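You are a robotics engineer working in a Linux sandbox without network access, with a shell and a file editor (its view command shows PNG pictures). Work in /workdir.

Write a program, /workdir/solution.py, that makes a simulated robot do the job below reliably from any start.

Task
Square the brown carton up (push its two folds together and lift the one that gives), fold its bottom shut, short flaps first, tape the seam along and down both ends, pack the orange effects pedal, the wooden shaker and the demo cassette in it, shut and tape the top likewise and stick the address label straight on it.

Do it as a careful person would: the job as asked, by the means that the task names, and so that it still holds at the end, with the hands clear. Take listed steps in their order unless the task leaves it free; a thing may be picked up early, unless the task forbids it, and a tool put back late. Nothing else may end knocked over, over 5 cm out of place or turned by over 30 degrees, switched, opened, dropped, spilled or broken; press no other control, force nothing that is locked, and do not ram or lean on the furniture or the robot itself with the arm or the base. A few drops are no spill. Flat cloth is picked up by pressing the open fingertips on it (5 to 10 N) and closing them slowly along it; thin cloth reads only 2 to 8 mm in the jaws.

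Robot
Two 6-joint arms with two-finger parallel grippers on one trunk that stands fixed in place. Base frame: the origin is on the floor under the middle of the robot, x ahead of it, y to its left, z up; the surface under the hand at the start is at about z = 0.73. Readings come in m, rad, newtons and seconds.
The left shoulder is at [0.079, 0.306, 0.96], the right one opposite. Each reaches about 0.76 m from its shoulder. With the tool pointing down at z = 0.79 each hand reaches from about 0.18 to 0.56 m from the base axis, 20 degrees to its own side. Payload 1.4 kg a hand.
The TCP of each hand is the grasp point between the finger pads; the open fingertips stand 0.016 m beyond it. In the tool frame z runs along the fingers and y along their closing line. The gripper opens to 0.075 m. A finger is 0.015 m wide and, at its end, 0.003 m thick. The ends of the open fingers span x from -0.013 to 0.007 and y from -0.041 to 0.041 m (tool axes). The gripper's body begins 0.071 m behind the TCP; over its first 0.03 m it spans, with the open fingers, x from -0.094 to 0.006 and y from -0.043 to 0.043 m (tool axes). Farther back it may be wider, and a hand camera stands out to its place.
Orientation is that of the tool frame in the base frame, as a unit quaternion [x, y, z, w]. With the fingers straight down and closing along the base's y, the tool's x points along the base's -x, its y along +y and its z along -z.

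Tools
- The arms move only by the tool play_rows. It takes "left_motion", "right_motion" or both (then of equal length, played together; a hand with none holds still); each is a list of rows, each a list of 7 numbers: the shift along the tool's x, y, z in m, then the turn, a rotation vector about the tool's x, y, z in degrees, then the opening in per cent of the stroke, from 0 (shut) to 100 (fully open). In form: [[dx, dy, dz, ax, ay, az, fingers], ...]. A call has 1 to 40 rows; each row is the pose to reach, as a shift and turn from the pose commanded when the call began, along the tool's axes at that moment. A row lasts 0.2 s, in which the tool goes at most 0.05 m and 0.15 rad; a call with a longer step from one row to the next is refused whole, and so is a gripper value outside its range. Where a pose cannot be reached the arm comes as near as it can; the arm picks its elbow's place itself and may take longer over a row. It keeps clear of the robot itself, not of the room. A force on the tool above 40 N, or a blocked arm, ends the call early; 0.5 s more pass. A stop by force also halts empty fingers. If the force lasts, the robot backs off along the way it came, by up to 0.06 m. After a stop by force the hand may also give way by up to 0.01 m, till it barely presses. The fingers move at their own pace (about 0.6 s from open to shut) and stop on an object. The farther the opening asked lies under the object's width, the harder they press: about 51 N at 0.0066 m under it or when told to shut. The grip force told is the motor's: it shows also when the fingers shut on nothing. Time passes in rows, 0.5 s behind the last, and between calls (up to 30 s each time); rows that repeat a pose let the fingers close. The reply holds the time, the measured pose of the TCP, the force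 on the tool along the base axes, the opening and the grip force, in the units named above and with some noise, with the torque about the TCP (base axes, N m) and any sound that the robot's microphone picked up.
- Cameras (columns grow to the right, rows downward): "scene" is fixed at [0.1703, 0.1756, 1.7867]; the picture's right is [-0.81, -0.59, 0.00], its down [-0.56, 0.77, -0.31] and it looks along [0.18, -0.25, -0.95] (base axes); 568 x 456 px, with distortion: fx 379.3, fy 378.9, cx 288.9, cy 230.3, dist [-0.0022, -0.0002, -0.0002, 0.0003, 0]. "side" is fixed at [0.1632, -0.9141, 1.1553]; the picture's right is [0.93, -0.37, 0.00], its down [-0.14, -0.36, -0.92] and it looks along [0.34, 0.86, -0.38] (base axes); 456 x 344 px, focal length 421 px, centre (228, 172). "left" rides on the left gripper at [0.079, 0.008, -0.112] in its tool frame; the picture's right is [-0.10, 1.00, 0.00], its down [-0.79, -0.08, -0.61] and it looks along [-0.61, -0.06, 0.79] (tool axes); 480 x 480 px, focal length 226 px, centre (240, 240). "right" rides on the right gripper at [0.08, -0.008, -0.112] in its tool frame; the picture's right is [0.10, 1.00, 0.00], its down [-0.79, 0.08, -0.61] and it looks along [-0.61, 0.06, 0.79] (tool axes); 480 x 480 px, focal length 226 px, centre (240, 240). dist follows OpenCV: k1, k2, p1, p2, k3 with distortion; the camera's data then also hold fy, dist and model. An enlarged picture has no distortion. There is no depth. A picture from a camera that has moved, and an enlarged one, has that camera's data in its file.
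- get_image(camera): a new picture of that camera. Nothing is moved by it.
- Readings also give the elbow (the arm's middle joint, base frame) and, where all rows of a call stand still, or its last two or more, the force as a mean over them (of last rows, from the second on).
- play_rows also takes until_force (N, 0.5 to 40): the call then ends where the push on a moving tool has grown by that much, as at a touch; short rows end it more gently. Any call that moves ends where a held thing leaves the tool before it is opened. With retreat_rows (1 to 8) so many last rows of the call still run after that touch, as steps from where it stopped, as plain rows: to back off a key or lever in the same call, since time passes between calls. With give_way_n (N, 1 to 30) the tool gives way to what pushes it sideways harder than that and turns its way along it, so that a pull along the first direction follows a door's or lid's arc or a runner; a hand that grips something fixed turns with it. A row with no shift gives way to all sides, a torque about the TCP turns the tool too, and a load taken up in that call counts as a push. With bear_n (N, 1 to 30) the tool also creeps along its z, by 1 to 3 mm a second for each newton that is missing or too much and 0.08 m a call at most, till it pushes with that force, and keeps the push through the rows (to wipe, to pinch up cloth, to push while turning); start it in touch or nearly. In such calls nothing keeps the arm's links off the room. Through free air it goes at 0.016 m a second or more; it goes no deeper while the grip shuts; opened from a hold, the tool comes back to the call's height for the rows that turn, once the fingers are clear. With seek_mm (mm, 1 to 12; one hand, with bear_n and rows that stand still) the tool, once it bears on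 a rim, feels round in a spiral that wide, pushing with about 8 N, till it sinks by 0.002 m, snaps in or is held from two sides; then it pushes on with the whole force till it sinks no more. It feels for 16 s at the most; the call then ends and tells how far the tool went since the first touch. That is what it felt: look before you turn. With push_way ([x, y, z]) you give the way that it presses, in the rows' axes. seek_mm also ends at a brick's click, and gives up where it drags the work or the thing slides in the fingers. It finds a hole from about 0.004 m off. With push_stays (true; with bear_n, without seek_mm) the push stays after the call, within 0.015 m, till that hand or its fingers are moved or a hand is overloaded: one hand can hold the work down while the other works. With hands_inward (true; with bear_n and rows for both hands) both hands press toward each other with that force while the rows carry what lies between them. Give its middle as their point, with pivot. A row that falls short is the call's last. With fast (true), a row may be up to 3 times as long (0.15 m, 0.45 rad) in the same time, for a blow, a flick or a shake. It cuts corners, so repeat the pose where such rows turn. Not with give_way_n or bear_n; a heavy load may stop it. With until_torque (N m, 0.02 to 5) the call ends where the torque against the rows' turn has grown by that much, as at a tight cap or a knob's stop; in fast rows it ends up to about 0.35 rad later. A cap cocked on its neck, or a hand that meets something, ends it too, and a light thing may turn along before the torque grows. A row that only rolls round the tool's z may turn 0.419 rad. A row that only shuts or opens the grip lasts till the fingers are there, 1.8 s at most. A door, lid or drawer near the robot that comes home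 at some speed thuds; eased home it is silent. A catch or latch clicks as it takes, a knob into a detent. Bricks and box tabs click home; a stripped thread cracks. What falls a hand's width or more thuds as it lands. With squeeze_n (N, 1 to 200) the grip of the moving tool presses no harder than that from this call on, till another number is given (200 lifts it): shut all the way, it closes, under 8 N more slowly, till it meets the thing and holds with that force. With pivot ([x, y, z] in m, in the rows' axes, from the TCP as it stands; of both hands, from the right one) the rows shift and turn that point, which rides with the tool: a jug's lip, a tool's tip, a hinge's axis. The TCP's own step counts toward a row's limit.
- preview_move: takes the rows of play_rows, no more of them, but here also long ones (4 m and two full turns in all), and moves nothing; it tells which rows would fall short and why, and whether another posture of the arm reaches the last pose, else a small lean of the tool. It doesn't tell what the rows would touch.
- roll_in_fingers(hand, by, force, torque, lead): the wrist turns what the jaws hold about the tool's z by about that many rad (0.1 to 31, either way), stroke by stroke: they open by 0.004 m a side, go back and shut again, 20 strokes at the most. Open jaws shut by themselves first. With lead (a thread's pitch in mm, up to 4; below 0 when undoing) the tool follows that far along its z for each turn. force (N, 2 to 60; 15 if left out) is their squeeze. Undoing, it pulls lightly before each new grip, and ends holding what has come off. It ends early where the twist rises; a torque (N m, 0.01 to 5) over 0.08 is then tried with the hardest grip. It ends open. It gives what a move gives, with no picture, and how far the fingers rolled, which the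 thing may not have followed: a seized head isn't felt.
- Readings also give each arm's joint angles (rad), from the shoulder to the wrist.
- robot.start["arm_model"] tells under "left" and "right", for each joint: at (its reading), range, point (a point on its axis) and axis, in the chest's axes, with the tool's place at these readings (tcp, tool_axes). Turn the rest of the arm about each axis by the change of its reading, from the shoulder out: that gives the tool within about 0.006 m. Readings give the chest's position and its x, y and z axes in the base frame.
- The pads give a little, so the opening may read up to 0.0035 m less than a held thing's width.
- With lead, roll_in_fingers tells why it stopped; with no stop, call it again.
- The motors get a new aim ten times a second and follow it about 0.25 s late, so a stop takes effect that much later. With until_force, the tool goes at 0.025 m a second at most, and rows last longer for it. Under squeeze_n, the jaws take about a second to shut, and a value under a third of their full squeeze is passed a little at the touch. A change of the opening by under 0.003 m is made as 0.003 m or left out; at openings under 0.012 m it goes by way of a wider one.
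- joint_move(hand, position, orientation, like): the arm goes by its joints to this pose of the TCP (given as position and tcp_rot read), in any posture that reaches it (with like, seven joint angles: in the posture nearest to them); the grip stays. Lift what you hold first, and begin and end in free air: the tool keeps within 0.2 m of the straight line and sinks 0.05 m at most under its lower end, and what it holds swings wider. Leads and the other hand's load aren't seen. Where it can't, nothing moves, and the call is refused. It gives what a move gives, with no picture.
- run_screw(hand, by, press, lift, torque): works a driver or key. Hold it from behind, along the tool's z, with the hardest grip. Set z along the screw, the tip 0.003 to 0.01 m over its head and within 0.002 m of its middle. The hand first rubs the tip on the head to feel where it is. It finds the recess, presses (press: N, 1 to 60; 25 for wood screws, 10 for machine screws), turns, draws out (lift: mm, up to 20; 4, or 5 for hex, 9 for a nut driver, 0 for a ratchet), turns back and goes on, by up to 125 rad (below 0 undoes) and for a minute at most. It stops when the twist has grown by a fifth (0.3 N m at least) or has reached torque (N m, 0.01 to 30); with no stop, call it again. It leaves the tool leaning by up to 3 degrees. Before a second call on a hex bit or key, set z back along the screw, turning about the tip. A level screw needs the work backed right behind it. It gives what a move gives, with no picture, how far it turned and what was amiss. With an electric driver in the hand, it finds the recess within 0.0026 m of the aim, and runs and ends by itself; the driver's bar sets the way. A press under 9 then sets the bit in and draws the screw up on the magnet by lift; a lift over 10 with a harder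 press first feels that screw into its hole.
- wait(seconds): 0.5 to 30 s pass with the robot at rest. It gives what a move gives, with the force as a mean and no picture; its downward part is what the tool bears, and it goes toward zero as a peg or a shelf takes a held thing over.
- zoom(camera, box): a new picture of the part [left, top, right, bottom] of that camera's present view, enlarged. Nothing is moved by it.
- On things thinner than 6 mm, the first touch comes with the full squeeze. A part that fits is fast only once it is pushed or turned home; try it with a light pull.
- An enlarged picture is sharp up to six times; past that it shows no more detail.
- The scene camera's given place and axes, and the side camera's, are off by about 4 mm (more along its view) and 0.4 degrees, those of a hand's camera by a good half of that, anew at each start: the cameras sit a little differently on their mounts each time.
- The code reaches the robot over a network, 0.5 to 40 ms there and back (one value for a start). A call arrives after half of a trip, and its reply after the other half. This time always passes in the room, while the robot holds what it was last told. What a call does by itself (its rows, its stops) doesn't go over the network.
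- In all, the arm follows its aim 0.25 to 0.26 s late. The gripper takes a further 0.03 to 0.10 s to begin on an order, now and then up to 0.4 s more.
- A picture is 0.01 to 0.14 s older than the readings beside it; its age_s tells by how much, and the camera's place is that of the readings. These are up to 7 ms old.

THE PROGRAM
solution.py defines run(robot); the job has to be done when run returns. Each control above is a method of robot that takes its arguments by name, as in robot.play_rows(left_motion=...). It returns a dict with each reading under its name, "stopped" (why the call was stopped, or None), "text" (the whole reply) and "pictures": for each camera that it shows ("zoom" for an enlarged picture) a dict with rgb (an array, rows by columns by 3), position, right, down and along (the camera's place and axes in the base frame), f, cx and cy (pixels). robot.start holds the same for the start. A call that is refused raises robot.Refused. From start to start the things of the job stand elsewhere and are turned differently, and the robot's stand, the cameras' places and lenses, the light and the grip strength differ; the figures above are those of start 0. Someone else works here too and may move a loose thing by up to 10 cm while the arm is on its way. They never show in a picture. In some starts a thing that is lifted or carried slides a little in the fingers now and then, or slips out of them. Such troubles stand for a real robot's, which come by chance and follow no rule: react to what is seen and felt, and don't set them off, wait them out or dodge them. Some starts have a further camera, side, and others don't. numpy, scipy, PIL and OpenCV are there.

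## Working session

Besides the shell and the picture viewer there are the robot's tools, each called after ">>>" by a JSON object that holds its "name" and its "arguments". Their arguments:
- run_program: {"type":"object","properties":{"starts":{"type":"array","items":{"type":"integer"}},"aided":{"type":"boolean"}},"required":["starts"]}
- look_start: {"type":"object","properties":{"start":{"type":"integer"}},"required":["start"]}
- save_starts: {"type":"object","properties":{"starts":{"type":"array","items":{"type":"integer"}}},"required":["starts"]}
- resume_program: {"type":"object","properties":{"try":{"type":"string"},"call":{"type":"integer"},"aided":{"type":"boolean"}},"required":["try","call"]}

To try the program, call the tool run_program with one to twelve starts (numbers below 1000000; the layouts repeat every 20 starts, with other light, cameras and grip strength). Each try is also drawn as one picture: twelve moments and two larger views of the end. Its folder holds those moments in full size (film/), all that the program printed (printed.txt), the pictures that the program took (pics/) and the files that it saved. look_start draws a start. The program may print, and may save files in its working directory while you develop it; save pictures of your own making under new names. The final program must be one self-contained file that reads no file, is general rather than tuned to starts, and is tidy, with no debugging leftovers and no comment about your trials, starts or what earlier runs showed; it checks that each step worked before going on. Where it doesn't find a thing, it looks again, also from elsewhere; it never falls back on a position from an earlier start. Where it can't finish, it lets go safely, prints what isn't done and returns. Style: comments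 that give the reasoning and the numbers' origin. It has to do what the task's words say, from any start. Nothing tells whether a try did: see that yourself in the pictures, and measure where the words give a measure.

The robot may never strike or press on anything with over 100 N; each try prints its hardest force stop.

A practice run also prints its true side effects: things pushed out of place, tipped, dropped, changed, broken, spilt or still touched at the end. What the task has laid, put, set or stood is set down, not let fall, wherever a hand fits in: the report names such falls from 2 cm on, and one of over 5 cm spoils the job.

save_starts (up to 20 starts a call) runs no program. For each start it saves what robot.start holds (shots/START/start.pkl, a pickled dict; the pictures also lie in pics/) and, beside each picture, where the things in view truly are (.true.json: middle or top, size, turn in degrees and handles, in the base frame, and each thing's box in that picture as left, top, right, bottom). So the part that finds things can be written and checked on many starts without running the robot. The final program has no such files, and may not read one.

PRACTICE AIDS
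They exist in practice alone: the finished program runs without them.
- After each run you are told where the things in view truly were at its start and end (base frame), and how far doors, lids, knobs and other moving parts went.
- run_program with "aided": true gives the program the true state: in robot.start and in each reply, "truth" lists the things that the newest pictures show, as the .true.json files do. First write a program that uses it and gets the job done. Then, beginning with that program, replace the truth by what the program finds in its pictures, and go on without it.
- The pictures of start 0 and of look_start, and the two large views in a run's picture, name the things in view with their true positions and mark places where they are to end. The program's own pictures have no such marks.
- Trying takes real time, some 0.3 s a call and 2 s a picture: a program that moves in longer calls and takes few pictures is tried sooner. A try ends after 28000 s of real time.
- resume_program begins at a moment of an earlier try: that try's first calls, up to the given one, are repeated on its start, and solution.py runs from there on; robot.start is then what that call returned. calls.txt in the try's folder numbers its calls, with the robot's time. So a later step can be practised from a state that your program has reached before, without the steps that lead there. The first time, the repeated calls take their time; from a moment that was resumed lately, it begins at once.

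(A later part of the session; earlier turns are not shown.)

```bash
cd /workdir; cat src/a_base.py src/b_body.py
```

```text
import copy
import itertools
import re

import cv2
import numpy as np
from scipy import ndimage, optimize
from scipy.spatial.transform import Rotation

UP = np.array([0.0, 0.0, 1.0])
DEG = np.pi / 180
HANDS = ("left", "right")
BENCH = 0.73  # the bench's top. The arms are calibrated against it, so it is exact in the frame used here.


class Failed(Exception):
    """A step did not work and could not be put right."""


def vec(*values):
    return np.array(values, float)


def dot(a, b):
    return np.sum(a * b, axis=-1)


def unit(v):
    v = np.asarray(v, float)
    return v / np.linalg.norm(v, axis=-1, keepdims=True)


def turn(axis, degrees):
    """Rotation matrices about an axis; `degrees` may be an array."""
    return Rotation.from_rotvec(unit(axis) * np.asarray(degrees, float)[..., None] * DEG).as_matrix()


def rotvec(matrix):
    return Rotation.from_matrix(matrix).as_rotvec()


def sin(degrees):
    return np.sin(np.asarray(degrees) * DEG)


def cos(degrees):
    return np.cos(np.asarray(degrees) * DEG)


def heading(degrees):
    return np.stack([cos(degrees), sin(degrees), 0 * cos(degrees)], -1)


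def bearing(v):
    return np.arctan2(v[..., 1], v[..., 0]) / DEG


def wrap(degrees, period=360.0):
    return (degrees + period / 2) % period - period / 2


class Pose:
    """A rigid frame, or a stack of them: origin p and axes R (as columns)."""

    def __init__(self, p=(0, 0, 0), R=None):
        self.p = np.array(p, float)
        self.R = np.eye(3) if R is None else np.array(R, float)

    @staticmethod
    def stack(poses):
        return Pose([pose.p for pose in poses], [pose.R for pose in poses])

    def __getitem__(self, index):
        return Pose(self.p[index], self.R[index])

    def __mul__(self, other):
        return Pose(self.p + (self.R @ other.p[..., None])[..., 0], self.R @ other.R)

    def __call__(self, *point):
        """Points given in this frame, in the parent frame."""
        points = np.asarray(point[0] if len(point) == 1 else point, float)
        origin = self.p[..., None, :] if self.p.ndim > 1 and points.ndim > 1 else self.p
        return points @ self.R.swapaxes(-1, -2) + origin

    def inv(self):
        back = self.R.swapaxes(-1, -2)
        return Pose(-(back @ self.p[..., None])[..., 0], back)

    def moved(self, shift):
        return Pose(self.p + shift, self.R)

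    def turned(self, axis, degrees, about=None):
        about = self.p if about is None else about
        R = turn(axis, degrees)
        return Pose(about + R @ (self.p - about), R @ self.R)

    def toward(self, other, share):
        part = Rotation.from_rotvec(share * rotvec(other.R @ self.R.T)).as_matrix()
        return Pose(self.p + share * (other.p - self.p), part @ self.R)

    def gap(self, other):
        """Distance (m) and angle (rad) to another pose."""
        return np.linalg.norm(other.p - self.p), np.linalg.norm(rotvec(other.R @ self.R.T))


def flat_pose(x, y, degrees, z=BENCH):
    return Pose((x, y, z), turn(UP, degrees))


def slight(error, about):
    """The motion by a shift and a rotation vector (six numbers) about a point."""
    return Pose(about + error[:3], Rotation.from_rotvec(error[3:]).as_matrix()) * Pose(-about)


def aim(along, camera_side):
    """Tool axes with the fingers along `along` and the camera (tool x) toward `camera_side`."""
    z = unit(along)
    x = unit(camera_side - z * dot(camera_side, z)[..., None])
    return np.stack([x, np.cross(z, x), z + 0 * x], -1)


class Kinematics:
    """One arm's geometry, read from robot.start["arm_model"], for its six real joints.

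    The arm is a yaw joint, three pitch joints in one plane, a wrist yaw and a roll,
    so a pose can be solved in closed form. All methods but `pushing` take stacks too.
    """

    REAL = [0, 1, 3, 4, 5, 6]
    STIFFNESS = vec(80, 80, 80, 10, 10, 10)  # N m/rad: reported joint torque over joint lag

    def __init__(self, model, chest):
        self.zero = np.array(model["at"])[self.REAL]
        self.low, self.high = np.array(model["range"])[self.REAL].T
        self.points = chest(np.array(model["point"])[self.REAL])
        self.axes = unit(np.array(model["axis"])[self.REAL] @ chest.R.T)
        self.tool = chest * Pose(model["tcp"], Rotation.from_matrix(np.array(model["tool_axes"]).T).as_matrix())
        base, shoulder, elbow, pitch, yaw, roll = self.points
        self.base = vec(base[0], base[1], shoulder[2])
        self.mirror = np.sign(self.axes[0, 2])
        self.offset = np.linalg.norm(shoulder - self.base)
        self.upper, self.fore = np.linalg.norm(elbow - shoulder), np.linalg.norm(pitch - elbow)
        outward = np.cross(self.axes[1], UP)
        self.crank = np.arctan2((pitch - elbow) @ outward, (pitch - elbow)[2]) - self.zero[1] - self.zero[2]
        wrist = roll + self.axes[5] * ((yaw - roll) @ self.axes[5])
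        self.link = np.linalg.norm(wrist - pitch)
        self.wrist = self.tool.inv()(wrist)
        self.offsets, self.mount = np.zeros(6), Pose()

    def corrected(self, error):
        """This arm with its joints' zeros off by error[:6] and its base moved by error[6:]."""
        arm = copy.copy(self)
        arm.offsets, arm.mount = error[:6], slight(error[6:], self.base)
        return arm

    def chain(self, q):
        """The tool's pose, and a point on and the direction of each joint's axis."""
        angles = (np.asarray(q) + self.offsets - self.zero) / DEG
        none = 0 * angles[..., :1]
        frame = Pose(self.mount.p + none, self.mount.R + none[..., None])
        points, axes = [], []
        for i, (point, axis) in enumerate(zip(self.points, self.axes)):
            points.append(frame(point))
            axes.append(frame.R @ axis)
            R = frame.R @ turn(axis, angles[..., i])
            frame = Pose(points[-1] - R @ point, R)
        return frame * self.tool, np.stack(points, -2), np.stack(axes, -2)

    def solve(self, goal):
        """Joint angles for a pose, and how far the nearest joint is from its stop (rad; below 0: out of reach)."""
        goal = self.mount.inv() * goal
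        w = goal(self.wrist) - self.base
        radius = np.hypot(w[..., 0], w[..., 1])
        out, side = heading(bearing(w)), heading(bearing(w) + 90)
        x, z = goal.R[..., 0], goal.R[..., 2]
        pitch = np.arctan2(dot(z, out), z[..., 2]) % (2 * np.pi)
        r, h = radius - self.offset - self.link * np.sin(pitch), w[..., 2] - self.link * np.cos(pitch)
        reach = np.hypot(r, h)
        cosine = (reach ** 2 - self.upper ** 2 - self.fore ** 2) / (2 * self.upper * self.fore)
        bend = np.arccos(np.clip(cosine, -1, 1))
        shoulder = np.arctan2(r, h) - np.arctan2(self.fore * np.sin(bend), self.upper + self.fore * np.cos(bend))
        elbow = bend - self.crank
        normal = out * np.cos(pitch)[..., None] - UP * np.sin(pitch)[..., None]
        q = np.stack([self.mirror * bearing(w) * DEG, shoulder, elbow, pitch - shoulder - elbow,
                      np.arccos(np.clip(self.mirror * dot(z, side), -1, 1)),
                      self.mirror * np.arctan2(dot(np.cross(normal, x), z), dot(normal, x))], -1) - self.offsets
        # A stretched elbow counts as a stop too: 0.3 rad of bend is 6 mm short of full reach.
        stretch = np.where(cosine < 1, bend - 0.3, -0.3 - 5 * (reach - self.upper - self.fore))
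        return q, np.minimum(np.minimum(q - self.low, self.high - q).min(-1), stretch)

    def pushing(self, pose, *loads):
        """The command that leaves the soft joints at `pose` while they exert each (force, point) of `loads`."""
        q = self.solve(pose)[0]
        reached, points, axes = self.chain(q)
        torque = sum(np.cross(axes, at - points) @ force for force, at in loads)
        return self.chain(q + torque / self.STIFFNESS)[0] * reached.inv() * pose
from a_base import *

# Each hand's camera in its tool frame, from the robot's description.
CAMERA = {hand: Pose((0.0795, 0.008 * side, -0.112), aim(vec(-0.61, -0.06 * side, 0.79), vec(-0.1 * side, 1, 0)))
          for hand, side in zip(HANDS, (1, -1))}


class View:
    """A picture with its camera: maps between pixels and the base frame."""

    def __init__(self, data, correction=Pose()):
        self.rgb = np.ascontiguousarray(data["rgb"])
        self.size = vec(*self.rgb.shape[1::-1])
        self.given = Pose(data["position"], aim(data["along"], np.array(data["right"], float)))
        self.pose = correction * self.given
        self.f = vec(data["f"], data.get("fy", data["f"]))
        self.c = vec(data["cx"], data["cy"])
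        self.dist = np.array(data.get("dist", np.zeros(5)), float)

    def pixel(self, points):
        d = (points - self.pose.p) @ self.pose.R
        xy = d[..., :2] / np.maximum(d[..., 2:], 1e-3)
        if self.dist.any():
            k1, k2, p1, p2, k3 = self.dist
            x, y = xy[..., 0], xy[..., 1]
            r2 = np.minimum(x * x + y * y, 1.5)
            radial = 1 + r2 * (k1 + r2 * (k2 + r2 * k3))
            xy = np.stack([x * radial + 2 * p1 * x * y + p2 * (r2 + 2 * x * x),
                           y * radial + p1 * (r2 + 2 * y * y) + 2 * p2 * x * y], -1)
        return xy * self.f + self.c - 0.5

    def ray(self, pixels):
        xy = (np.asarray(pixels, float) + 0.5 - self.c) / self.f
        if self.dist.any():
            xy = cv2.undistortPoints(xy.reshape(-1, 1, 2), np.eye(3), self.dist).reshape(xy.shape)
        return np.concatenate([xy, np.ones_like(xy[..., :1])], -1) @ self.pose.R.T

    def hit(self, pixels, z):
        """Where the pixels' rays meet the level z."""
        d = self.ray(pixels)
        return self.pose.p + d * ((z - self.pose.p[2]) / d[..., 2:])


class Body:
    """The robot's controls in absolute, corrected poses. Keeps track of the commanded pose of each hand.

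    `read` is each arm as its motors tell it, `arm` as it truly is; they are alike until the calibration.
    """

    def __init__(self, robot):
        self.robot = robot
        self.state = dict(robot.start)
        chest = Pose(self.state["chest position"], np.array(self.state["chest axes"]).T)
        self.read = {h: Kinematics(robot.start["arm_model"][h], chest) for h in HANDS}
        self.arm = dict(self.read)
        self.mounts = {camera: Pose() for camera in HANDS + ("scene",)}  # how each camera is off
        self.cmd = {h: self.pose(h) for h in HANDS}
        self.grip = {h: 0.075 for h in HANDS}

    def call(self, name, **arguments):
        reply = getattr(self.robot, name)(**arguments)
        self.state.update(reply)
        return reply

    def joints(self, hand):
        return np.array(self.state[hand + "_joint angles"])[Kinematics.REAL]

    def correction(self, hand, q, mount=Pose()):
        """The motion from where the tool (or what is mounted on it) is read at these angles to where it is."""
        return self.arm[hand].chain(q)[0] * mount * self.read[hand].chain(q)[0].inv()

    def pose(self, hand):
        told = Pose(self.state[hand + "_position"], Rotation.from_quat(self.state[hand + "_tcp_rot"]).as_matrix())
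        return self.correction(hand, self.joints(hand)) * told

    def force(self, hand):
        return np.array(self.state[hand + "_force"])

    def width(self, hand):
        return self.state[hand + "_grip_width"]

    def view(self, camera, data):
        mount = self.mounts[camera]
        return View(data, self.correction(camera, self.joints(camera), mount) if camera in HANDS else mount)

    def wait(self, seconds=0.5):
        self.call("wait", seconds=seconds)

    def move(self, paths, speed=0.15, spin=35.0, hold=0, **options):
        """Lead the hands through their lists of poses (m/s, degrees/s); both keep in step.

        A number in a list is a new opening in m. Returns why the move was stopped, or None.
        """
        paths = {h: list(p) if isinstance(p, (list, tuple)) else [p] for h, p in paths.items()}
        now = {h: (self.cmd[h], self.grip[h]) for h in paths}
        rows = []
        for k in range(max(len(p) for p in paths.values())):
            goal, count = dict(now), 1
            for h, path in paths.items():
                if k < len(path) and isinstance(path[k], Pose):
                    goal[h] = (path[k], now[h][1])
                    far, angle = now[h][0].gap(path[k])
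                    # A row lasts 0.2 s and may go 0.05 m and 0.15 rad, of which the correction may take a little.
                    count = max(count, int(np.ceil(max(far / min(0.2 * speed, 0.045),
                                                       angle / min(0.2 * spin * DEG, 0.135)) - 1e-6)))
                elif k < len(path):
                    goal[h] = (now[h][0], float(np.clip(path[k], 0, 0.075)))
            rows += [{h: (now[h][0].toward(goal[h][0], i / count), goal[h][1]) for h in paths}
                     for i in range(1, count + 1)]
            now = goal
        rows += [now] * hold
        for first in range(0, len(rows), 40):
            stopped = self.play(rows[first:first + 40], options)
            if stopped:
                return stopped
        return None

    def play(self, rows, options):
        motions = {}
        for h in rows[0]:
            poses = Pose.stack([self.cmd[h]] + [row[h][0] for row in rows])
            told = self.correction(h, self.arm[h].solve(poses)[0]).inv() * poses
            steps = told[0].inv() * told[1:]
            openings = [row[h][1] / 0.00075 for row in rows]
            motions[h + "_motion"] = np.column_stack([steps.p, rotvec(steps.R) / DEG, np.clip(openings, 0, 100)]).tolist()
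        reply = self.call("play_rows", **motions, **options)
        stopped = reply["stopped"]
        found = re.search(r"row (\d+)", stopped or "")
        k = min(int(found.group(1)), len(rows)) - 1 if found else len(rows) - 1
        for h in rows[0]:
            start, (end, self.grip[h]) = rows[k - 1][h][0] if k else self.cmd[h], rows[k][h]
            if stopped and "now the measured one" in reply["text"]:
                end = self.pose(h)
            elif stopped:
                # The command is left on the stopped row's line, as far along as the tool got.
                line = end.p - start.p
                share = (self.pose(h).p - start.p) @ line / max(line @ line, 1e-8)
                end = start.toward(end, float(np.clip(share, -3, 1)))
            self.cmd[h] = end
        return stopped
```

```bash
cd /workdir; cat src/c_space.py src/d_sight.py
```

```text
from b_body import *

TIP = 0.016  # the fingertips stand this far beyond the TCP
CUBE = np.array(list(itertools.product((-1.0, 1.0), repeat=3)))


def tipped(point, R):
    """The TCP pose that puts the fingertips' end at `point`."""
    return Pose(point - TIP * R[..., 2], R)


def by_tip(point, along, camera_side):
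    return tipped(point, aim(along, camera_side))


def hand_balls(opening):
    """The gripper as balls (x, y, z, radius) in the tool frame, for an opening in m. The fingertips come first."""
    balls = []
    # A finger is a wedge: flat on the camera's side, widening toward -x, thickening outward.
    for back, width, thick in ((0.003, 0.010, 0.003), (0.012, 0.020, 0.005), (0.024, 0.031, 0.007),
                               (0.038, 0.043, 0.013), (0.052, 0.056, 0.020), (0.066, 0.078, 0.026),
                               (0.082, 0.102, 0.030)):
        r = thick / 2
        balls += [(x, side * (opening / 2 + r), TIP - back, r) for side in (-1, 1)
                  for x in np.linspace(0.007 - r, 0.007 - width + r, 2 if back < 0.02 else 4)]
    balls += [(x, y, -0.088, 0.014) for x in (-0.007, -0.032, -0.057, -0.082) for y in (-0.03, 0.03)]
    balls += [(x, 0, -0.088, 0.014) for x in (-0.007, -0.044, -0.082)]
    balls += [(-0.08, 0, -0.11, 0.016)] + [(-0.044, 0, z, 0.031) for z in (-0.115, -0.14, -0.166)]
    balls += [(x, 0, -0.127, 0.010) for x in (0.0, 0.02, 0.04, 0.06)] + [(0.085, 0, -0.126, 0.022)]
    return np.array(balls)


def sized(points, radii):
    return np.concatenate([points, np.broadcast_to(np.asarray(radii, float)[..., None], points.shape[:-1] + (1,))], -1)


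def placed(balls, pose):
    return sized(pose(balls[:, :3]), balls[:, 3])


def arm_balls(arm, q, carried):
    """Balls in the base frame: first those `carried` in the tool frame, then the arm's links."""
    pose, points, _ = arm.chain(q)
    shoulder, elbow, pitch, yaw = (points[..., i, :] for i in (1, 2, 3, 4))
    wrist = pose(arm.wrist)
    motor = unit(yaw - wrist)  # the wrist yaw motor sits beside the hand, on its axis
    links = [(elbow + (pitch - elbow) * s, 0.045 - 0.008 * s) for s in np.linspace(0, 1, 7)]
    links += [(shoulder + (elbow - shoulder) * s, 0.04) for s in (0.5, 0.75)]
    links += [(wrist + motor * 0.055, 0.036), ((wrist + pitch) / 2 + motor * 0.045, 0.034)]
    links = sized(np.stack([p for p, _ in links], -2), [r for _, r in links])
    return np.concatenate([placed(carried, pose), links], -2)


class Block:
    """A box that stands for a thing the arms must keep off."""

    def __init__(self, name, frame, size):
        self.name, self.frame, self.half = name, frame, np.array(size, float) / 2

    def distance(self, points):
        d = np.abs((points - self.frame.p) @ self.frame.R) - self.half
        outside = np.maximum(d, 0)
        return np.sqrt(dot(outside, outside)) + np.minimum(d.max(-1), 0)

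    def corners(self):
        return self.frame(CUBE * self.half)

    def within(self, parent, name=None):
        """This block, given in the frame `parent`, in the frame that `parent` is given in."""
        return Block(name or self.name, parent * self.frame, 2 * self.half)

    def balls(self, radius):
        """The box's shell as balls of this radius, in the parent frame."""
        inner = np.maximum(self.half - 0.8 * radius, 0)
        axes = [np.linspace(-h, h, int(np.ceil(h / radius * 1.2)) + 1) for h in inner]
        grid = np.stack(np.meshgrid(*axes), -1).reshape(-1, 3)
        return sized(self.frame(grid[(np.abs(grid) >= inner - 1e-9).any(-1)]), radius)


def span(xs, ys, zs, name=""):
    """The block between these limits."""
    limits = np.array([xs, ys, zs], float)
    return Block(name, Pose(limits.mean(1)), np.ptp(limits, axis=1))


class Cloud:
    """Balls as an obstacle: the other arm and what it holds."""

    def __init__(self, name, balls):
        self.name, self.balls = name, balls

    def distance(self, points):
        centres = self.balls[:, :3]
        squares = dot(points, points)[..., None] - 2 * points @ centres.T + dot(centres, centres)
        return (np.sqrt(np.maximum(squares, 0)) - self.balls[:, 3]).min(-1)


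def gaps(balls, obstacles):
    """Each ball's gap to the nearest obstacle, up to 0.1 m."""
    least = np.full(balls.shape[:-1], 0.1)
    flat = balls.reshape(-1, 4)
    low, high = flat[:, :3].min(0), flat[:, :3].max(0)
    for thing in obstacles:
        if thing.distance((low + high) / 2) < np.linalg.norm(high - low) / 2 + 0.1:
            least = np.minimum(least, thing.distance(balls[..., :3]) - balls[..., 3])
    return least


def clearance(balls, obstacles):
    return gaps(balls, obstacles).min(-1)


def orientations(most=70, step=10, rolls=24):
    """A grid of tool axes that lean up to `most` degrees from straight down."""
    leans = [turn(heading(azimuth), lean) for lean in np.arange(0, most + 1, step)
             for azimuth in np.linspace(0, 360, max(1, round(360 * sin(lean) / step)), endpoint=False)]
    upright = aim(-UP, heading(np.arange(rolls) * 360 / rolls))
    return (np.array(leans)[:, None] @ upright).reshape(-1, 3, 3)


def smoothest(options, weight=0.25):
    """One of the (poses, scores) for each station, such that the worst score is high and the turns are small."""
    cost, back = None, []
    for k, (poses, scores) in enumerate(options):
        own = np.exp(-4 * scores)
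        if k:
            before = options[k - 1][0].R.reshape(-1, 9)
            angle = np.arccos(np.clip((poses.R.reshape(-1, 9) @ before.T - 1) / 2, -1, 1))
            total = cost + weight * angle ** 2 * (1 + (angle / 0.6) ** 4)
            back.append(total.argmin(1))
            own = own + total.min(1)
        cost = own
    chosen = [int(cost.argmin())]
    for table in reversed(back):
        chosen.insert(0, int(table[chosen[0]]))
    return [o[0][i] for o, i in zip(options, chosen)], min(o[1][i] for o, i in zip(options, chosen))


def find_way(start, goal, free, low, high, rng):
    """A list of joint angles from start to goal with `free` straight moves between them (two growing trees)."""
    if free(start, goal):
        return [start, goal]
    trees = [([start], [None]), ([goal], [None])]
    for k in range(600):
        (nodes, parents), (others, _) = trees[k % 2], trees[1 - k % 2]
        middle = start + (goal - start) * rng.random()
        target = np.clip(middle + rng.normal(size=6) * vec(0.6, 0.6, 0.6, 0.6, 0.5, 0.6) * (0.5 + k / 200), low, high)
        near = int(np.linalg.norm(np.array(nodes) - target, axis=1).argmin())
        step = target - nodes[near]
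        new = nodes[near] + step * min(1, 0.6 / np.linalg.norm(step))
        if not free(nodes[near], new):
            continue
        nodes.append(new)
        parents.append(near)
        meet = int(np.linalg.norm(np.array(others) - new, axis=1).argmin())
        if free(new, others[meet]):
            halves = []
            for (points, links), i in zip(trees, (len(nodes) - 1, meet)[::1 - 2 * (k % 2)]):
                halves.append([])
                while i is not None:
                    halves[-1].append(points[i])
                    i = links[i]
            way = halves[0][::-1] + halves[1]
            short = [way[0]]
            while len(way) > 1:
                way = way[next(i for i in range(len(way) - 1, 0, -1) if i == 1 or free(way[0], way[i])):]
                short.append(way[0])
            return short
    return None


class Mover(Body):
    """A body that knows what stands around it and plans its moves."""

    def __init__(self, robot):
        super().__init__(robot)
        self.load = {h: np.zeros((0, 4)) for h in HANDS}  # what each hand holds, as balls in the tool frame
        self.rng = np.random.default_rng(0)
        x, z = self.arm["left"].base[[0, 2]]
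        # The plate that carries the arms, the mast between them and the arms' pedestals.
        self.trunk = [Block("plate", Pose((x - 0.045, 0, z - 0.07)), (0.23, 0.76, 0.03)),
                      Block("mast", Pose((x - 0.09, 0, z + 0.4)), (0.12, 0.12, 0.9))]
        self.trunk += [Block("pedestal", Pose(self.arm[h].base - 0.02 * UP), (0.08, 0.08, 0.12)) for h in HANDS]

    def carried(self, hand, opening=None):
        opening = self.grip[hand] if opening is None else opening
        return np.vstack([hand_balls(opening), self.load[hand]])

    def other(self, hand, pose=None):
        """The other arm as an obstacle, where it is or at `pose`."""
        h = HANDS[hand == "left"]
        q = self.joints(h) if pose is None else self.arm[h].solve(pose)[0]
        return Cloud(h + " arm", arm_balls(self.arm[h], q, self.carried(h))[20:])

    def ease(self, hand, poses, far, near=(), opening=None):
        """How well poses suit the arm: 1 with 0.35 rad to every joint's stop and 3 cm of room, 0 at the limit.

        What the fingers work on is `near`: to that, the gap need only grow with the distance from their tips.
        """
        q, margin = self.arm[hand].solve(poses)
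        balls = arm_balls(self.arm[hand], q, self.carried(hand, opening))
        room = clearance(balls, list(far) + self.trunk) / 0.03
        back = np.linalg.norm(balls[..., 8:, :3] - poses(0, 0, TIP)[..., None, :], axis=-1)
        close = (gaps(balls[..., 8:, :], near) / np.minimum(0.3 * back, 0.025)).min(-1)
        return np.minimum(np.minimum(room, close), margin / 0.35)

    def options(self, hand, poses, far, near=(), opening=None, liking=0.0):
        """The reachable ones of these poses and their scores, for `smoothest`."""
        reach = self.arm[hand].solve(poses)[1]
        keep = reach >= min(0.05, np.sort(reach)[-min(8, len(reach))])
        return poses[keep], np.minimum(self.ease(hand, poses[keep], far, near, opening), 1.2) + (liking + 0 * reach)[keep]

    def travel(self, hand, goal, obstacles, speed=0.24):
        """Take a hand to a pose through free air, 3 cm clear of everything where its ends allow that."""
        arm, carried = self.arm[hand], self.carried(hand, max(self.width(hand), self.grip[hand]))
        obstacles = list(obstacles) + self.trunk + [self.other(hand)]
        (start, _), (end, margin) = arm.solve(self.cmd[hand]), arm.solve(goal)
        if margin < -0.02:
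            raise Failed(f"the {hand} arm does not reach its goal")
        ends = np.array([start, end])
        tight = clearance(arm_balls(arm, ends, carried), obstacles)

        def between(a, b, step):
            return np.linspace(a, b, int(np.abs(b - a).max() / step) + 2)

        for wanted in (0.03, 0.015):
            def free(a, b):
                q = between(a, b, 0.05)
                away = np.abs(q[:, None] - ends).max(-1)
                need = np.minimum((tight - 0.003 + 0.06 * away).min(-1), wanted)
                return (clearance(arm_balls(arm, q, carried), obstacles) >= need).all()

            way = find_way(start, end, free, arm.low + 0.05, arm.high - 0.05, self.rng)
            if way:
                break
        else:
            raise Failed(f"no free way for the {hand} arm")
        fine = arm.chain(np.vstack([between(a, b, 0.01)[1:] for a, b in zip(way, way[1:])]))[0]
        poses = [self.cmd[hand]]
        for k in range(1, len(fine.p)):
            far, angle = poses[-1].gap(fine[k])
            if far > 0.2 * speed or angle > 0.14:
                poses.append(fine[k - 1])
        if self.move({hand: poses[1:] + [goal]}, speed=0.25, spin=42):
            raise Failed(f"the {hand} arm met something on its way")
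from c_space import *

# Colours as (log R/G, log B/G) less those of the green bench top, which takes out each camera's cast.
TINTS = {"bench": (0, 0), "grey": (0.2, 0.12), "card": (0.41, -0.18), "wood": (0.54, -0.33), "tape": (0.66, -0.76),
         "orange": (0.87, -1.25), "red": (1.25, -0.03), "blue": (-0.5, 0.28), "yellow": (0.33, -0.58)}


def log_colour(rgb):
    logs = np.log(cv2.GaussianBlur(rgb.astype(np.float32), (0, 0), 0.8) + 4)
    return logs[..., [0, 2]] - logs[..., 1:2], logs[..., 1]


def bench_tint(rgb):
    """The bench's colour in a picture of bench and card: where both of them are frequent."""
    tint = log_colour(rgb)[0].reshape(-1, 2)
    bins = np.arange(-0.5, 0.11, 0.01)
    counts = [ndimage.gaussian_filter(np.histogram2d(*(tint - TINTS[name]).T, bins=[bins, bins])[0], 2)
              for name in ("bench", "card")]
    return bins[list(np.unravel_index((counts[0] * counts[1]).argmax(), counts[0].shape))] + 0.005


def silhouette(view, hulls, scale=1):
    """The picture's mask of a union of convex bodies."""
    mask = np.zeros((scale * view.size[::-1]).astype(int), np.uint8)
    pixels = np.clip(((view.pixel(np.concatenate(hulls)) + 0.5) * scale - 0.5) * 16, -1e5, 1e5).round().astype(np.int32)
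    first = 0
    for hull in hulls:
        cv2.fillConvexPoly(mask, cv2.convexHull(pixels[first:first + len(hull)]), 1, shift=4)
        first += len(hull)
    return mask


def shadow(view, balls):
    """The picture's mask of these balls, but for those that hold the camera itself."""
    mask = np.zeros(view.rgb.shape[:2], np.uint8)
    offset = balls[:, :3] - view.pose.p
    seen = (offset @ view.pose.R[:, 2] > balls[:, 3] + 0.01) & (np.linalg.norm(offset, axis=1) > balls[:, 3] + 0.035)
    for ball in balls[seen]:
        rim = ball[:3] + ball[3] * heading(np.arange(0, 360, 30)) @ aim(ball[:3] - view.pose.p, view.pose.R[:, 0]).T
        cv2.fillConvexPoly(mask, np.clip(view.pixel(rim), -5e3, 5e3).round().astype(np.int32), 1)
    return mask


class Picture:
    """A view with its colours sorted out. `hidden` marks what the robot itself covers."""

    def __init__(self, view, bench, hidden):
        self.view, self.hidden = view, hidden > 0
        tint, self.light = log_colour(view.rgb)
        self.far = {name: np.linalg.norm(tint - bench - colour, axis=-1) for name, colour in TINTS.items()}
        # Under a grey level of 12 the colour is noise; from 30 on it is sound.
        self.trust = np.clip((np.exp(self.light) - 16) / 18, 0, 1) * ~self.hidden

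    def evidence(self, *names):
        """From 1 where a pixel has one of these colours to -1 where it has another; 0 where it can't be told."""
        if names == ("white",):
            # Paper is 0.45 to 0.8 lighter than the bench in log terms; other grey things here are darker than it.
            bench = self.light[self.far["bench"] < 0.1]
            level = np.median(bench) if len(bench) else np.median(self.light)
            return np.minimum(self.evidence("grey"), np.clip((self.light - level - 0.1) * 5, -1, 1)) * ~self.hidden
        own = np.min([self.far[name] for name in names], 0)
        other = np.min([far for name, far in self.far.items() if name not in names], 0)
        return (np.clip(2 * (other - own) / (other + own), -1, 1) * self.trust).astype(np.float32)


def covered(view, evidence, hulls):
    return float(np.vdot(evidence, silhouette(view, hulls).astype(np.float32)))


def best_fit(score, start, steps, rounds=3):
    """The parameters near `start` with the highest score; `steps` are their likely errors."""
    x, steps = np.array(start, float), np.array(steps, float)
    for size in 0.35 ** np.arange(rounds):
        simplex = np.vstack([0 * x, np.eye(len(x))]) - 1 / (len(x) + 1)
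        simplex[0] = 0
        found = optimize.minimize(lambda d: -score(x + d * steps * size), 0 * x, method="Nelder-Mead",
                                  options=dict(initial_simplex=simplex, xatol=0.06, fatol=1e9, maxfev=60 * len(x)))
        x = x + found.x * steps * size
    return x


def agreement(picture, evidence, hulls):
    """How well a shape matches, from 0 to 1, and what share of its outline is in sight.

    A match has the colour just inside the outline and lacks it just outside.
    """
    inside = silhouette(picture.view, hulls)
    if not inside.any():
        return 0.0, 0.0
    size = np.ones((2 * int(np.clip(np.sqrt(inside.sum()) / 25, 1, 5)) + 1,) * 2, np.uint8)
    inner = (inside > cv2.erode(inside, size)) & ~picture.hidden
    outer = (inside < cv2.dilate(inside, size)) & ~picture.hidden
    whole = cv2.convexHull(picture.view.pixel(np.concatenate(hulls)).astype(np.float32))
    share = min(1.0, outer.sum() / (cv2.arcLength(whole, True) * (len(size) // 2) + 1))
    if not (inner.any() and outer.any()):
        return 0.0, 0.0
    return float((evidence[inner] > 0).mean() - (evidence[outer] > 0).mean()), float(share)


def blobs(mask, least):
    """The pixels (column, row) of each patch of at least so many, the largest first."""
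    count, labels, stats, _ = cv2.connectedComponentsWithStats(mask.astype(np.uint8))
    order = sorted(range(1, count), key=lambda i: -stats[i, cv2.CC_STAT_AREA])
    return [np.argwhere(labels == i)[:, ::-1] for i in order if stats[i, cv2.CC_STAT_AREA] >= least]
```

```bash
cd /workdir/dev; cat dbg.py stage.py off.py x_data.py y_cal.py
```

```text
import pickle, os, json
from b_body import *
from PIL import Image
np.set_printoptions(precision=4,suppress=True,linewidth=200)
_log=None
def log(*a):
    global _log
    if _log is None: _log=open('log.txt','a')
    print(*a,file=_log); _log.flush()
def save(name,rgb): Image.fromarray(np.ascontiguousarray(rgb)).save(name if name.endswith('.png') else name+'.png')
def st(b,h,tag=''):
    P=b.pose(h); e=P.p-b.cmd[h].p
    log(f"[{b.robot._n} t={b.state['t']:.0f}] {tag} {h}: p",np.round(P.p,4),'lag',np.round(e*1000,1),'rot',np.round(rotvec(P.R@b.cmd[h].R.T)/DEG,1),'F',b.force(h),'w',b.width(h),'q',np.round(b.joints(h),2), b.state.get('stopped') or '')
def look(b,cam,X,s):
    v=b.pictures[cam]; u=v.pixel(X); h=s*v.f[0]/v.pose.inv()(X)[2]
    H,W=v.rgb.shape[:2]
    try: return b.zoom(cam,np.clip([u[0]-h,u[1]-h,u[0]+h,u[1]+h],0,[W,H,W,H]))
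    except b.robot.Refused as e: log('zoom refused',e)
def handlook(b,cam,X,s):
    b.pictures[cam]=View(dict(rgb=np.zeros((480,480,3),np.uint8),position=(0,0,0),right=(1,0,0),down=(0,1,0),along=(0,0,1),f=226,cx=240,cy=240))
    sg=1 if cam=='left' else -1
    Rm=Rotation.from_matrix(np.column_stack([[-0.1*sg,1,0],[-0.79,-0.08*sg,-0.61],[-0.61,-0.06*sg,0.79]])).as_matrix()
    b.pictures[cam].pose=b.pose(cam)*Pose([0.08,0.008*sg,-0.112],Rm)
    return look(b,cam,X,s)
def truth(b,word):
    return [t for t in b.state.get('truth') or [] if word in t['name']]
def angles(b,tag=''):
    log(tag,' '.join(f"{t['name'].replace('brown carton ','').replace(' flap','')}={t['now']:.0f}" for t in b.state.get('truth') or [] if 'now' in t))
from c_space import *
import glob as _g
def things(n):
    T={}
    for f in _g.glob(f'/workdir/shots/{n%20}/pics/*.true.json'):
        for t in json.load(open(f))['things']: T[t['name']]=t
    return T
def blocks_of(n,gun=None):
    T=things(n); B=[]
    for k,t in T.items():
        if 'size' in t and 'centre' in t and 'carton' not in k and 'label' not in k and 'gun' not in k:
            B.append(Block(k,Pose(t['centre'],turn(UP,t['yaw'])),t['size']))
    t=T['address label']; F=Pose(t['centre'],turn(UP,t['yaw']))
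    B.append(Block('feeder',Pose(F(0,0.026,-0.038),F.R),(0.12,0.118,0.075))); B.append(Block('label',F,(0.076,0.114,0.004)))
    B.append(Block('plate',Pose((0.015,0,0.89)),(0.23,0.76,0.03)))
    if gun is not None:
        B+= [Block('roll',Pose(gun(0.036,0.009,0),gun.R),(0.108,0.108,0.058)),Block('handle',Pose(gun(-0.088,-0.017,0),gun.R),(0.13,0.024,0.032)),Block('head',Pose(gun(0.125,-0.035,0),gun.R),(0.06,0.06,0.058))]
    return B
def check(b,h,P,B,opening=0,tag=''):
    q,m=b.arm[h].solve(P); s=arm_balls(b.arm[h],q,b.carried(h,opening))
    c=[(clearance(s,[k]),k.name) for k in B]
    low=(s[8:,2]-s[8:,3]); 
    return f'{tag} {h} margin {m:.2f} q {np.round(q,2)} clear {min(c)[0]*1000:.0f} {min(c)[1]}'
_call=Body.call
_rec=[]
def _spy(self,name,**a):
    r=_call(self,name,**a)
    if r.get('stopped'): log(f"  !! call {self.robot._n}:",r['stopped'][:110])
    if 'sound' in r.get('text','') or 'microphone' in r.get('text',''): log('  !! heard:',[l for l in r['text'].split('\n') if 'sound' in l or 'microphone' in l])
    return r
Body.call=_spy
def rec(b,h):
    _rec.append((h,b.cmd[h],b.pose(h),b.joints(h),b.force(h),np.array(b.state[h+'_ft_torque']))); pickle.dump(_rec,open('rec.pkl','wb'))
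def rate(b,h,P,B,opening=0):
    q,m=b.arm[h].solve(P); s=arm_balls(b.arm[h],q,hand_balls(opening))
    return m,clearance(s,B)
def land(b,h,f,z0=0.0,deep=0.012):
    """f(z) -> pose; returns the read height at which the tip rests"""
    z=z0-deep
    for k in range(4):
        b.move({h:f(z)},speed=0.06)
        if b.force(h)[2]>3: break
        z-=0.008
    return z+(b.pose(h)(0,0,TIP)-f(z)(0,0,TIP))[2]
def carton(b,tag='',X=None,cam='scene',s=0.22):
    if X is not None: look(b,cam,X,s)
    T=b.state.get('truth') or []
    c=[t for t in T if t['name']=='brown carton']
    sh=lambda n:''.join(w[0] for w in n.split()[2:])
    A={sh(t['name']):t['now'] for t in T if 'now' in t and 'carton' in t['name']}
    th=A.get('lw',A.get('rw',180-A.get('bw',999)))
    log(f'[{b.robot._n}]',tag,f'th={th:.0f}',' '.join(f"{k}={A[k]:.0f}" for k in sorted(A,key=lambda k:k[::-1]) if k[-1]=='f' and abs(A[k])>1.5),*[f"{t['centre']} {t['yaw']:.0f} {t['tilt']}" for t in c],'F',b.force('left'),b.force('right'))
def push(b,h,P,F): return b.arm[h].pushing(P,(np.asarray(F,float),P(0,0,TIP)))
def pick(b,h,points,alongs,B,sides=None,opening=0):
    best=None
    for al in alongs:
        for sd in (sides if sides is not None else [heading(a) for a in range(0,360,15)]):
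            r=np.array([rate(b,h,by_tip(p,al,sd),B,opening) for p in points]).min(0)
            s=min(r[0]/0.4,r[1]/0.04)+0.1*r[0]
            if best is None or s>best[0]: best=(s,al,sd,r)
    log('pick',h,np.round(unit(best[1]),2),round(bearing(best[2])),np.round(best[3],3))
    if best[3][0]<0.02: raise Failed('no pose')
    return lambda p: by_tip(p,best[1],best[2])

def resumed(robot,n):
    """Body for a resumed run: the start data come from the saved start."""
    S=pickle.load(open(f'/workdir/shots/{n%20}/start.pkl','rb')) if 'arm_model' not in robot.start else None
    if S is not None:
        d=dict(S); d.update({k:v for k,v in robot.start.items() if k!='pictures'}); robot.start=d
    return Body(robot)
from dbg import *
import types, glob as _glob
MAKE=[Mover]
def which(robot):
    for n in range(20):
        S=pickle.load(open(f'/workdir/shots/{n}/start.pkl','rb'))
        if np.abs(np.array(S['left_position'])-robot.start['left_position']).max()<0.002 and np.abs(np.array(S['right_position'])-robot.start['right_position']).max()<0.002: return n
def key(state): return '%.2f_%.4f_%.4f'%(state['t'],sum(state['left_position']),sum(state['right_position']))
def stages(robot,steps):
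    if robot.start['t']>0:
        num=lambda k: np.array([float(x) for x in k.split('_')])
        far=lambda f: np.abs((num(os.path.basename(f)[:-4])-num(key(robot.start)))*(1,300,300)).sum()
        f=min(_glob.glob('/workdir/ck/*.pkl'),key=far); log('resume',f,key(robot.start))
        o,S,done,off=pickle.load(open(f,'rb'))
        b=MAKE[0](types.SimpleNamespace(start=pickle.load(open(f'/workdir/shots/{S.n}/start.pkl','rb')))); b.__dict__.update(o.__dict__); b.robot=robot
    else:
        b=MAKE[0](robot); S=types.SimpleNamespace(n=which(robot)); done=None; off=0
    names=[s.__name__ for s in steps]
    for s in steps[names.index(done)+1 if done else 0:]:
        try: s(b,S)
        except Exception:
            import traceback; log(traceback.format_exc()[-700:]); return
        b.wait(0.5); n=off+robot._n-1; b.robot=None
        pickle.dump((b,S,s.__name__,n),open(f'/workdir/ck/{key(b.state)}.pkl','wb')); b.robot=robot
        log(f'MARK {s.__name__} call {n} t={b.state["t"]:.0f}')
import sys; sys.path.insert(0,'/workdir/dev')
from dbg import *
import glob
def load(path):
    d=json.load(open(path[:-4]+'.json')); d['rgb']=np.array(Image.open(path).convert('RGB')); return View(d)
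def ortho(v,F,xr,yr,res=0.0005,grid=0.01):
    xs=np.arange(xr[0],xr[1],res); ys=np.arange(yr[1],yr[0],-res)
    X,Y=np.meshgrid(xs,ys); P=F(np.stack([X,Y,0*X],-1)); u=v.pixel(P).astype(np.float32)
    im=cv2.remap(v.rgb,u[...,0],u[...,1],cv2.INTER_CUBIC)
    if grid:
        o=im.copy()
        for x in np.arange(np.ceil(xr[0]/grid),xr[1]/grid):
            c=int(round((x*grid-xr[0])/res)); cv2.line(o,(c,0),(c,len(ys)),(255,255,0) if x%5==0 else (255,255,255),1)
            if x%5==0: cv2.putText(im,f'{x*grid*1000:.0f}',(c+2,12),0,0.4,(255,255,0));cv2.putText(o,f'{x*grid*1000:.0f}',(c+2,12),0,0.4,(255,255,0))
        for y in np.arange(np.ceil(yr[0]/grid),yr[1]/grid):
            c=int(round((yr[1]-y*grid)/res)); cv2.line(o,(0,c),(len(xs),c),(255,255,0) if y%5==0 else (255,255,255),1)
            if y%5==0: cv2.putText(im,f'{y*grid*1000:.0f}',(2,c-2),0,0.4,(255,255,0));cv2.putText(o,f'{y*grid*1000:.0f}',(2,c-2),0,0.4,(255,255,0))
        im=cv2.addWeighted(im,0.8,o,0.2,0)
    return im
class Fake:
    def __init__(s,n): s.start=pickle.load(open(f'/workdir/shots/{n}/start.pkl','rb'))
def things(n):
    T={}
    for f in glob.glob(f'/workdir/shots/{n}/pics/*.true.json'):
        for t in json.load(open(f))['things']: T[t['name']]=t
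    return T
from stage import *
from x_cal import CAM, flat
def run(robot):
    b=Mover(robot); n=int(np.argmin([np.linalg.norm(np.array([t for t in robot.start['truth'] if 'pedal' in t['name'] or 'cassette' in t['name'] or 'shaker' in t['name']][0]['centre'])-things(k)[[t for t in robot.start['truth'] if 'pedal' in t['name'] or 'cassette' in t['name'] or 'shaker' in t['name']][0]['name']]['centre']) for k in range(20)]))
    C=flat(n); M=C(0.075,0,0); T=things(n); log(n)
    B=[Block('low',Pose((0.5,0,0.77)),(1.2,2,0.1)),Block('sign',Pose(C(0.1,0.42,0.15),C.R),(0.6,0.2,0.36))]
    G=orientations(80,10,24); data=[]
    HOME={'left':by_tip(vec(0.2,0.55,0.97),vec(0.2,0.4,-1),vec(-1,-1,0)),'right':by_tip(vec(0.2,-0.6,0.97),vec(0.2,-0.4,-1),vec(-1,1,0))}
    for h in HANDS: b.travel(h,HOME[h],B)
    def keep(cam,r,key): data.append((cam,{h:b.joints(h) for h in HANDS},r['pictures'][key],r.get('truth')))
    keep('scene',b.call('get_image',camera='scene'),'scene'); v=b.pictures['scene']
    for X,s in [(M,0.23),(C(0.385,0.05,0),0.2)]+[(np.array(T[k]['centre']),0.1) for k in ('orange effects pedal','wooden shaker','demo cassette','address label')]:
        u=v.pixel(X); k=s*v.f[0]/v.pose.inv()(X)[2]
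        keep('scene',b.call('zoom',camera='scene',box=np.clip([u[0]-k,u[1]-k,u[0]+k,u[1]+k],0,[568,456,568,456]).tolist()),'zoom')
    for h in HANDS:
        cam=Pose(np.zeros((len(G),3)),G)*CAM[h]; d_=unit(cam.R[:,:,2]-0.3*cam.R[:,:,1])
        P=Pose.stack([Pose(M-d_[i]*d-cam.p[i],G[i]) for d in (0.25,0.33) for i in range(len(G))])
        ok=(b.ease(h,P,B,(),0.0)>0.6)&((P*CAM[h]).R[:,2,2]<-0.5); P=P[ok]; q=b.arm[h].solve(P)[0]
        ch=[0]
        for k in range(6): ch.append(int(np.linalg.norm((q[:,None]-q[ch])*vec(2,1,1,1,1,0.7),axis=-1).min(1).argmax()))
        ch=sorted(ch[1:],key=lambda i:q[i,5]); b.move({h:[0]})
        for i in ch:
            try: b.travel(h,P[i],B)
            except Failed as e: log(e); continue
            b.wait(0.5); keep(h,b.call('get_image',camera=h),h)
        b.travel(h,HOME[h],B)
    pickle.dump((dict(robot.start),data),open('data.pkl','wb'))
from off import *
from x_cal import flat
import itertools
CUBE=np.array(list(itertools.product((-1,1),repeat=3)),float)
LINKS=[(i,j) for i in range(8) for j in range(i) if np.abs(CUBE[i]-CUBE[j]).sum()==2]
def box(u0,u1,v,z0,z1): return (CUBE+1)/2*vec(u1-u0,2*v,z1-z0)+vec(u0,-v,z0)
FLAT=np.array([box(-.105,.105,.0505,0,.0033),box(-.103,.103,.1265,0,.0033),box(.105,.255,.047,0.001,.0065),box(.109,.251,.1225,.001,.0065),box(-.105,.045,.047,.0045,.009),box(-.101,.041,.1225,.0045,.009),box(.045,.255,.0505,.009,.0123),box(.047,.253,.1265,.009,.0123)])
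def outline(v,boxes):
    H,W=v.rgb.shape[:2]; m=np.zeros((H*2,W*2),np.uint8)
    for B in boxes: cv2.fillConvexPoly(m,cv2.convexHull(np.round(v.pixel(B)*2*16).astype(np.int32)),1,shift=4)
    P=np.vstack([np.linspace(B[i],B[j],int(np.linalg.norm(B[i]-B[j])/0.006)+2)[1:-1] for B in boxes for i,j in LINKS])
    u=np.round(v.pixel(P)*2).astype(int); ok=(u>4).all(1)&(u<[2*W-5,2*H-5]).all(1); P,u=P[ok],u[ok]
    return P[cv2.erode(m,np.ones((3,3),np.uint8))[u[:,1],u[:,0]]==0]
def maps(v):
    L=np.log(cv2.GaussianBlur(v.rgb.astype(np.float32),(0,0),0.7)+4); a=L[...,0]-L[...,1]; bb=L[...,2]-L[...,1]
    green=(a<-0.02)&(bb<-0.08); card=(a>=-0.02)&(a<0.42)&(bb<-0.25)&(bb>-0.7)
    card=ndimage.binary_opening(card,iterations=1)|(card&ndimage.binary_dilation(ndimage.binary_opening(card,iterations=2),iterations=2)); green=ndimage.binary_opening(green,iterations=1)
    D=ndimage.distance_transform_edt(~card)-ndimage.distance_transform_edt(~green)
    D=np.where(np.abs(D)<3,cv2.GaussianBlur(D,(0,0),0.8),D); D-=np.clip(D,-.5,.5)*0
    return D,ndimage.binary_erosion(ndimage.binary_closing(card|green,iterations=2),iterations=3)
def samp(A,u): return ndimage.map_coordinates(A.astype(float),[u[:,1],u[:,0]],order=1,mode='nearest')
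def errpose(x): return Pose(x[3:],Rotation.from_rotvec(x[:3]).as_matrix())
def fitview(v,T,boxes):
    D,known=maps(v); cam=T.inv()*v.pose; x=np.zeros(6)
    for sc in (15,8,4,2,1,1):
        v.pose=T*errpose(x)*cam; P=outline(v,boxes); P=P[samp(known,v.pixel(P))>0.9]
        def res(x): v.pose=T*errpose(x)*cam; return np.r_[samp(D,v.pixel(P)),x[:3]/0.06*sc,x[3:]/0.008*sc]
        x=optimize.least_squares(res,x,loss='cauchy',f_scale=sc,x_scale=[.01]*3+[.002]*3,diff_step=None).x
    r=res(x)[:-6]; return x,P[np.abs(r)<2],D,cam,np.mean(np.abs(r)<1.5)
if __name__=='__main__':
  ims=[]
  for n in (0,18):
    b=Body(Fake(n)); C=flat(n); boxes=np.array([C(B) for B in FLAT]); data=pickle.load(open(f'/workdir/runs/056_start{n}/cal.pkl','rb'))
    for hand in HANDS:
        F=[]
        for h,q,T,cmd,pic in data:
            if h!=hand: continue
            v=View(pic); x,P,D,cam,inl=fitview(v,T,boxes); F.append((v,q,T,P,D,cam,x))
            if n==18: print(n,h,np.round(q,1),'rot',np.round(x[:3]/DEG,1),'t',np.round(x[3:]*1000),len(P),round(inl,2))
            im=v.rgb.copy()
            for u in v.pixel(P): cv2.circle(im,tuple(np.round(u).astype(int).tolist()),1,(255,0,255),-1)
            ims.append(im)
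        arm=b.arm[hand]
        def model(p,q,T,kind):
            E=T.inv()*arm.chain(q)[0]
            if kind=='tool': return T*errpose(p[:6])
            return arm.chain(q+p[6:12])[0]*E.inv()*errpose(p[:6]*(kind=='both'))
        print(n,hand,'free rms',np.sqrt(np.mean(np.concatenate([samp(D,v.pixel(P)) for v,q,T,P,D,cam,x in F])**2)).round(2))
        for kind in ('tool','joints','both'):
            def res(p):
                r=[]
                for v,q,T,P,D,cam,x in F: v.pose=model(p,q,T,kind)*cam; r.append(samp(D,v.pixel(P)))
                return np.concatenate(r+[p/np.r_[[.06]*3,[.008]*3,[.03]*6]])
            p=optimize.least_squares(res,np.zeros(12),loss='soft_l1',x_scale=0.01).x
            print('  ',kind,'rms',np.sqrt(np.mean(res(p)**2)).round(2),np.round(p[:3]/DEG,1),np.round(p[3:6]*1000),np.round(p[6:]/DEG,1))
  Image.fromarray(np.vstack([np.hstack([cv2.resize(i[:330],(300,206),interpolation=cv2.INTER_AREA) for i in ims[k:k+5]]) for k in (0,12,36)])).save('/workdir/v/a.png')
```

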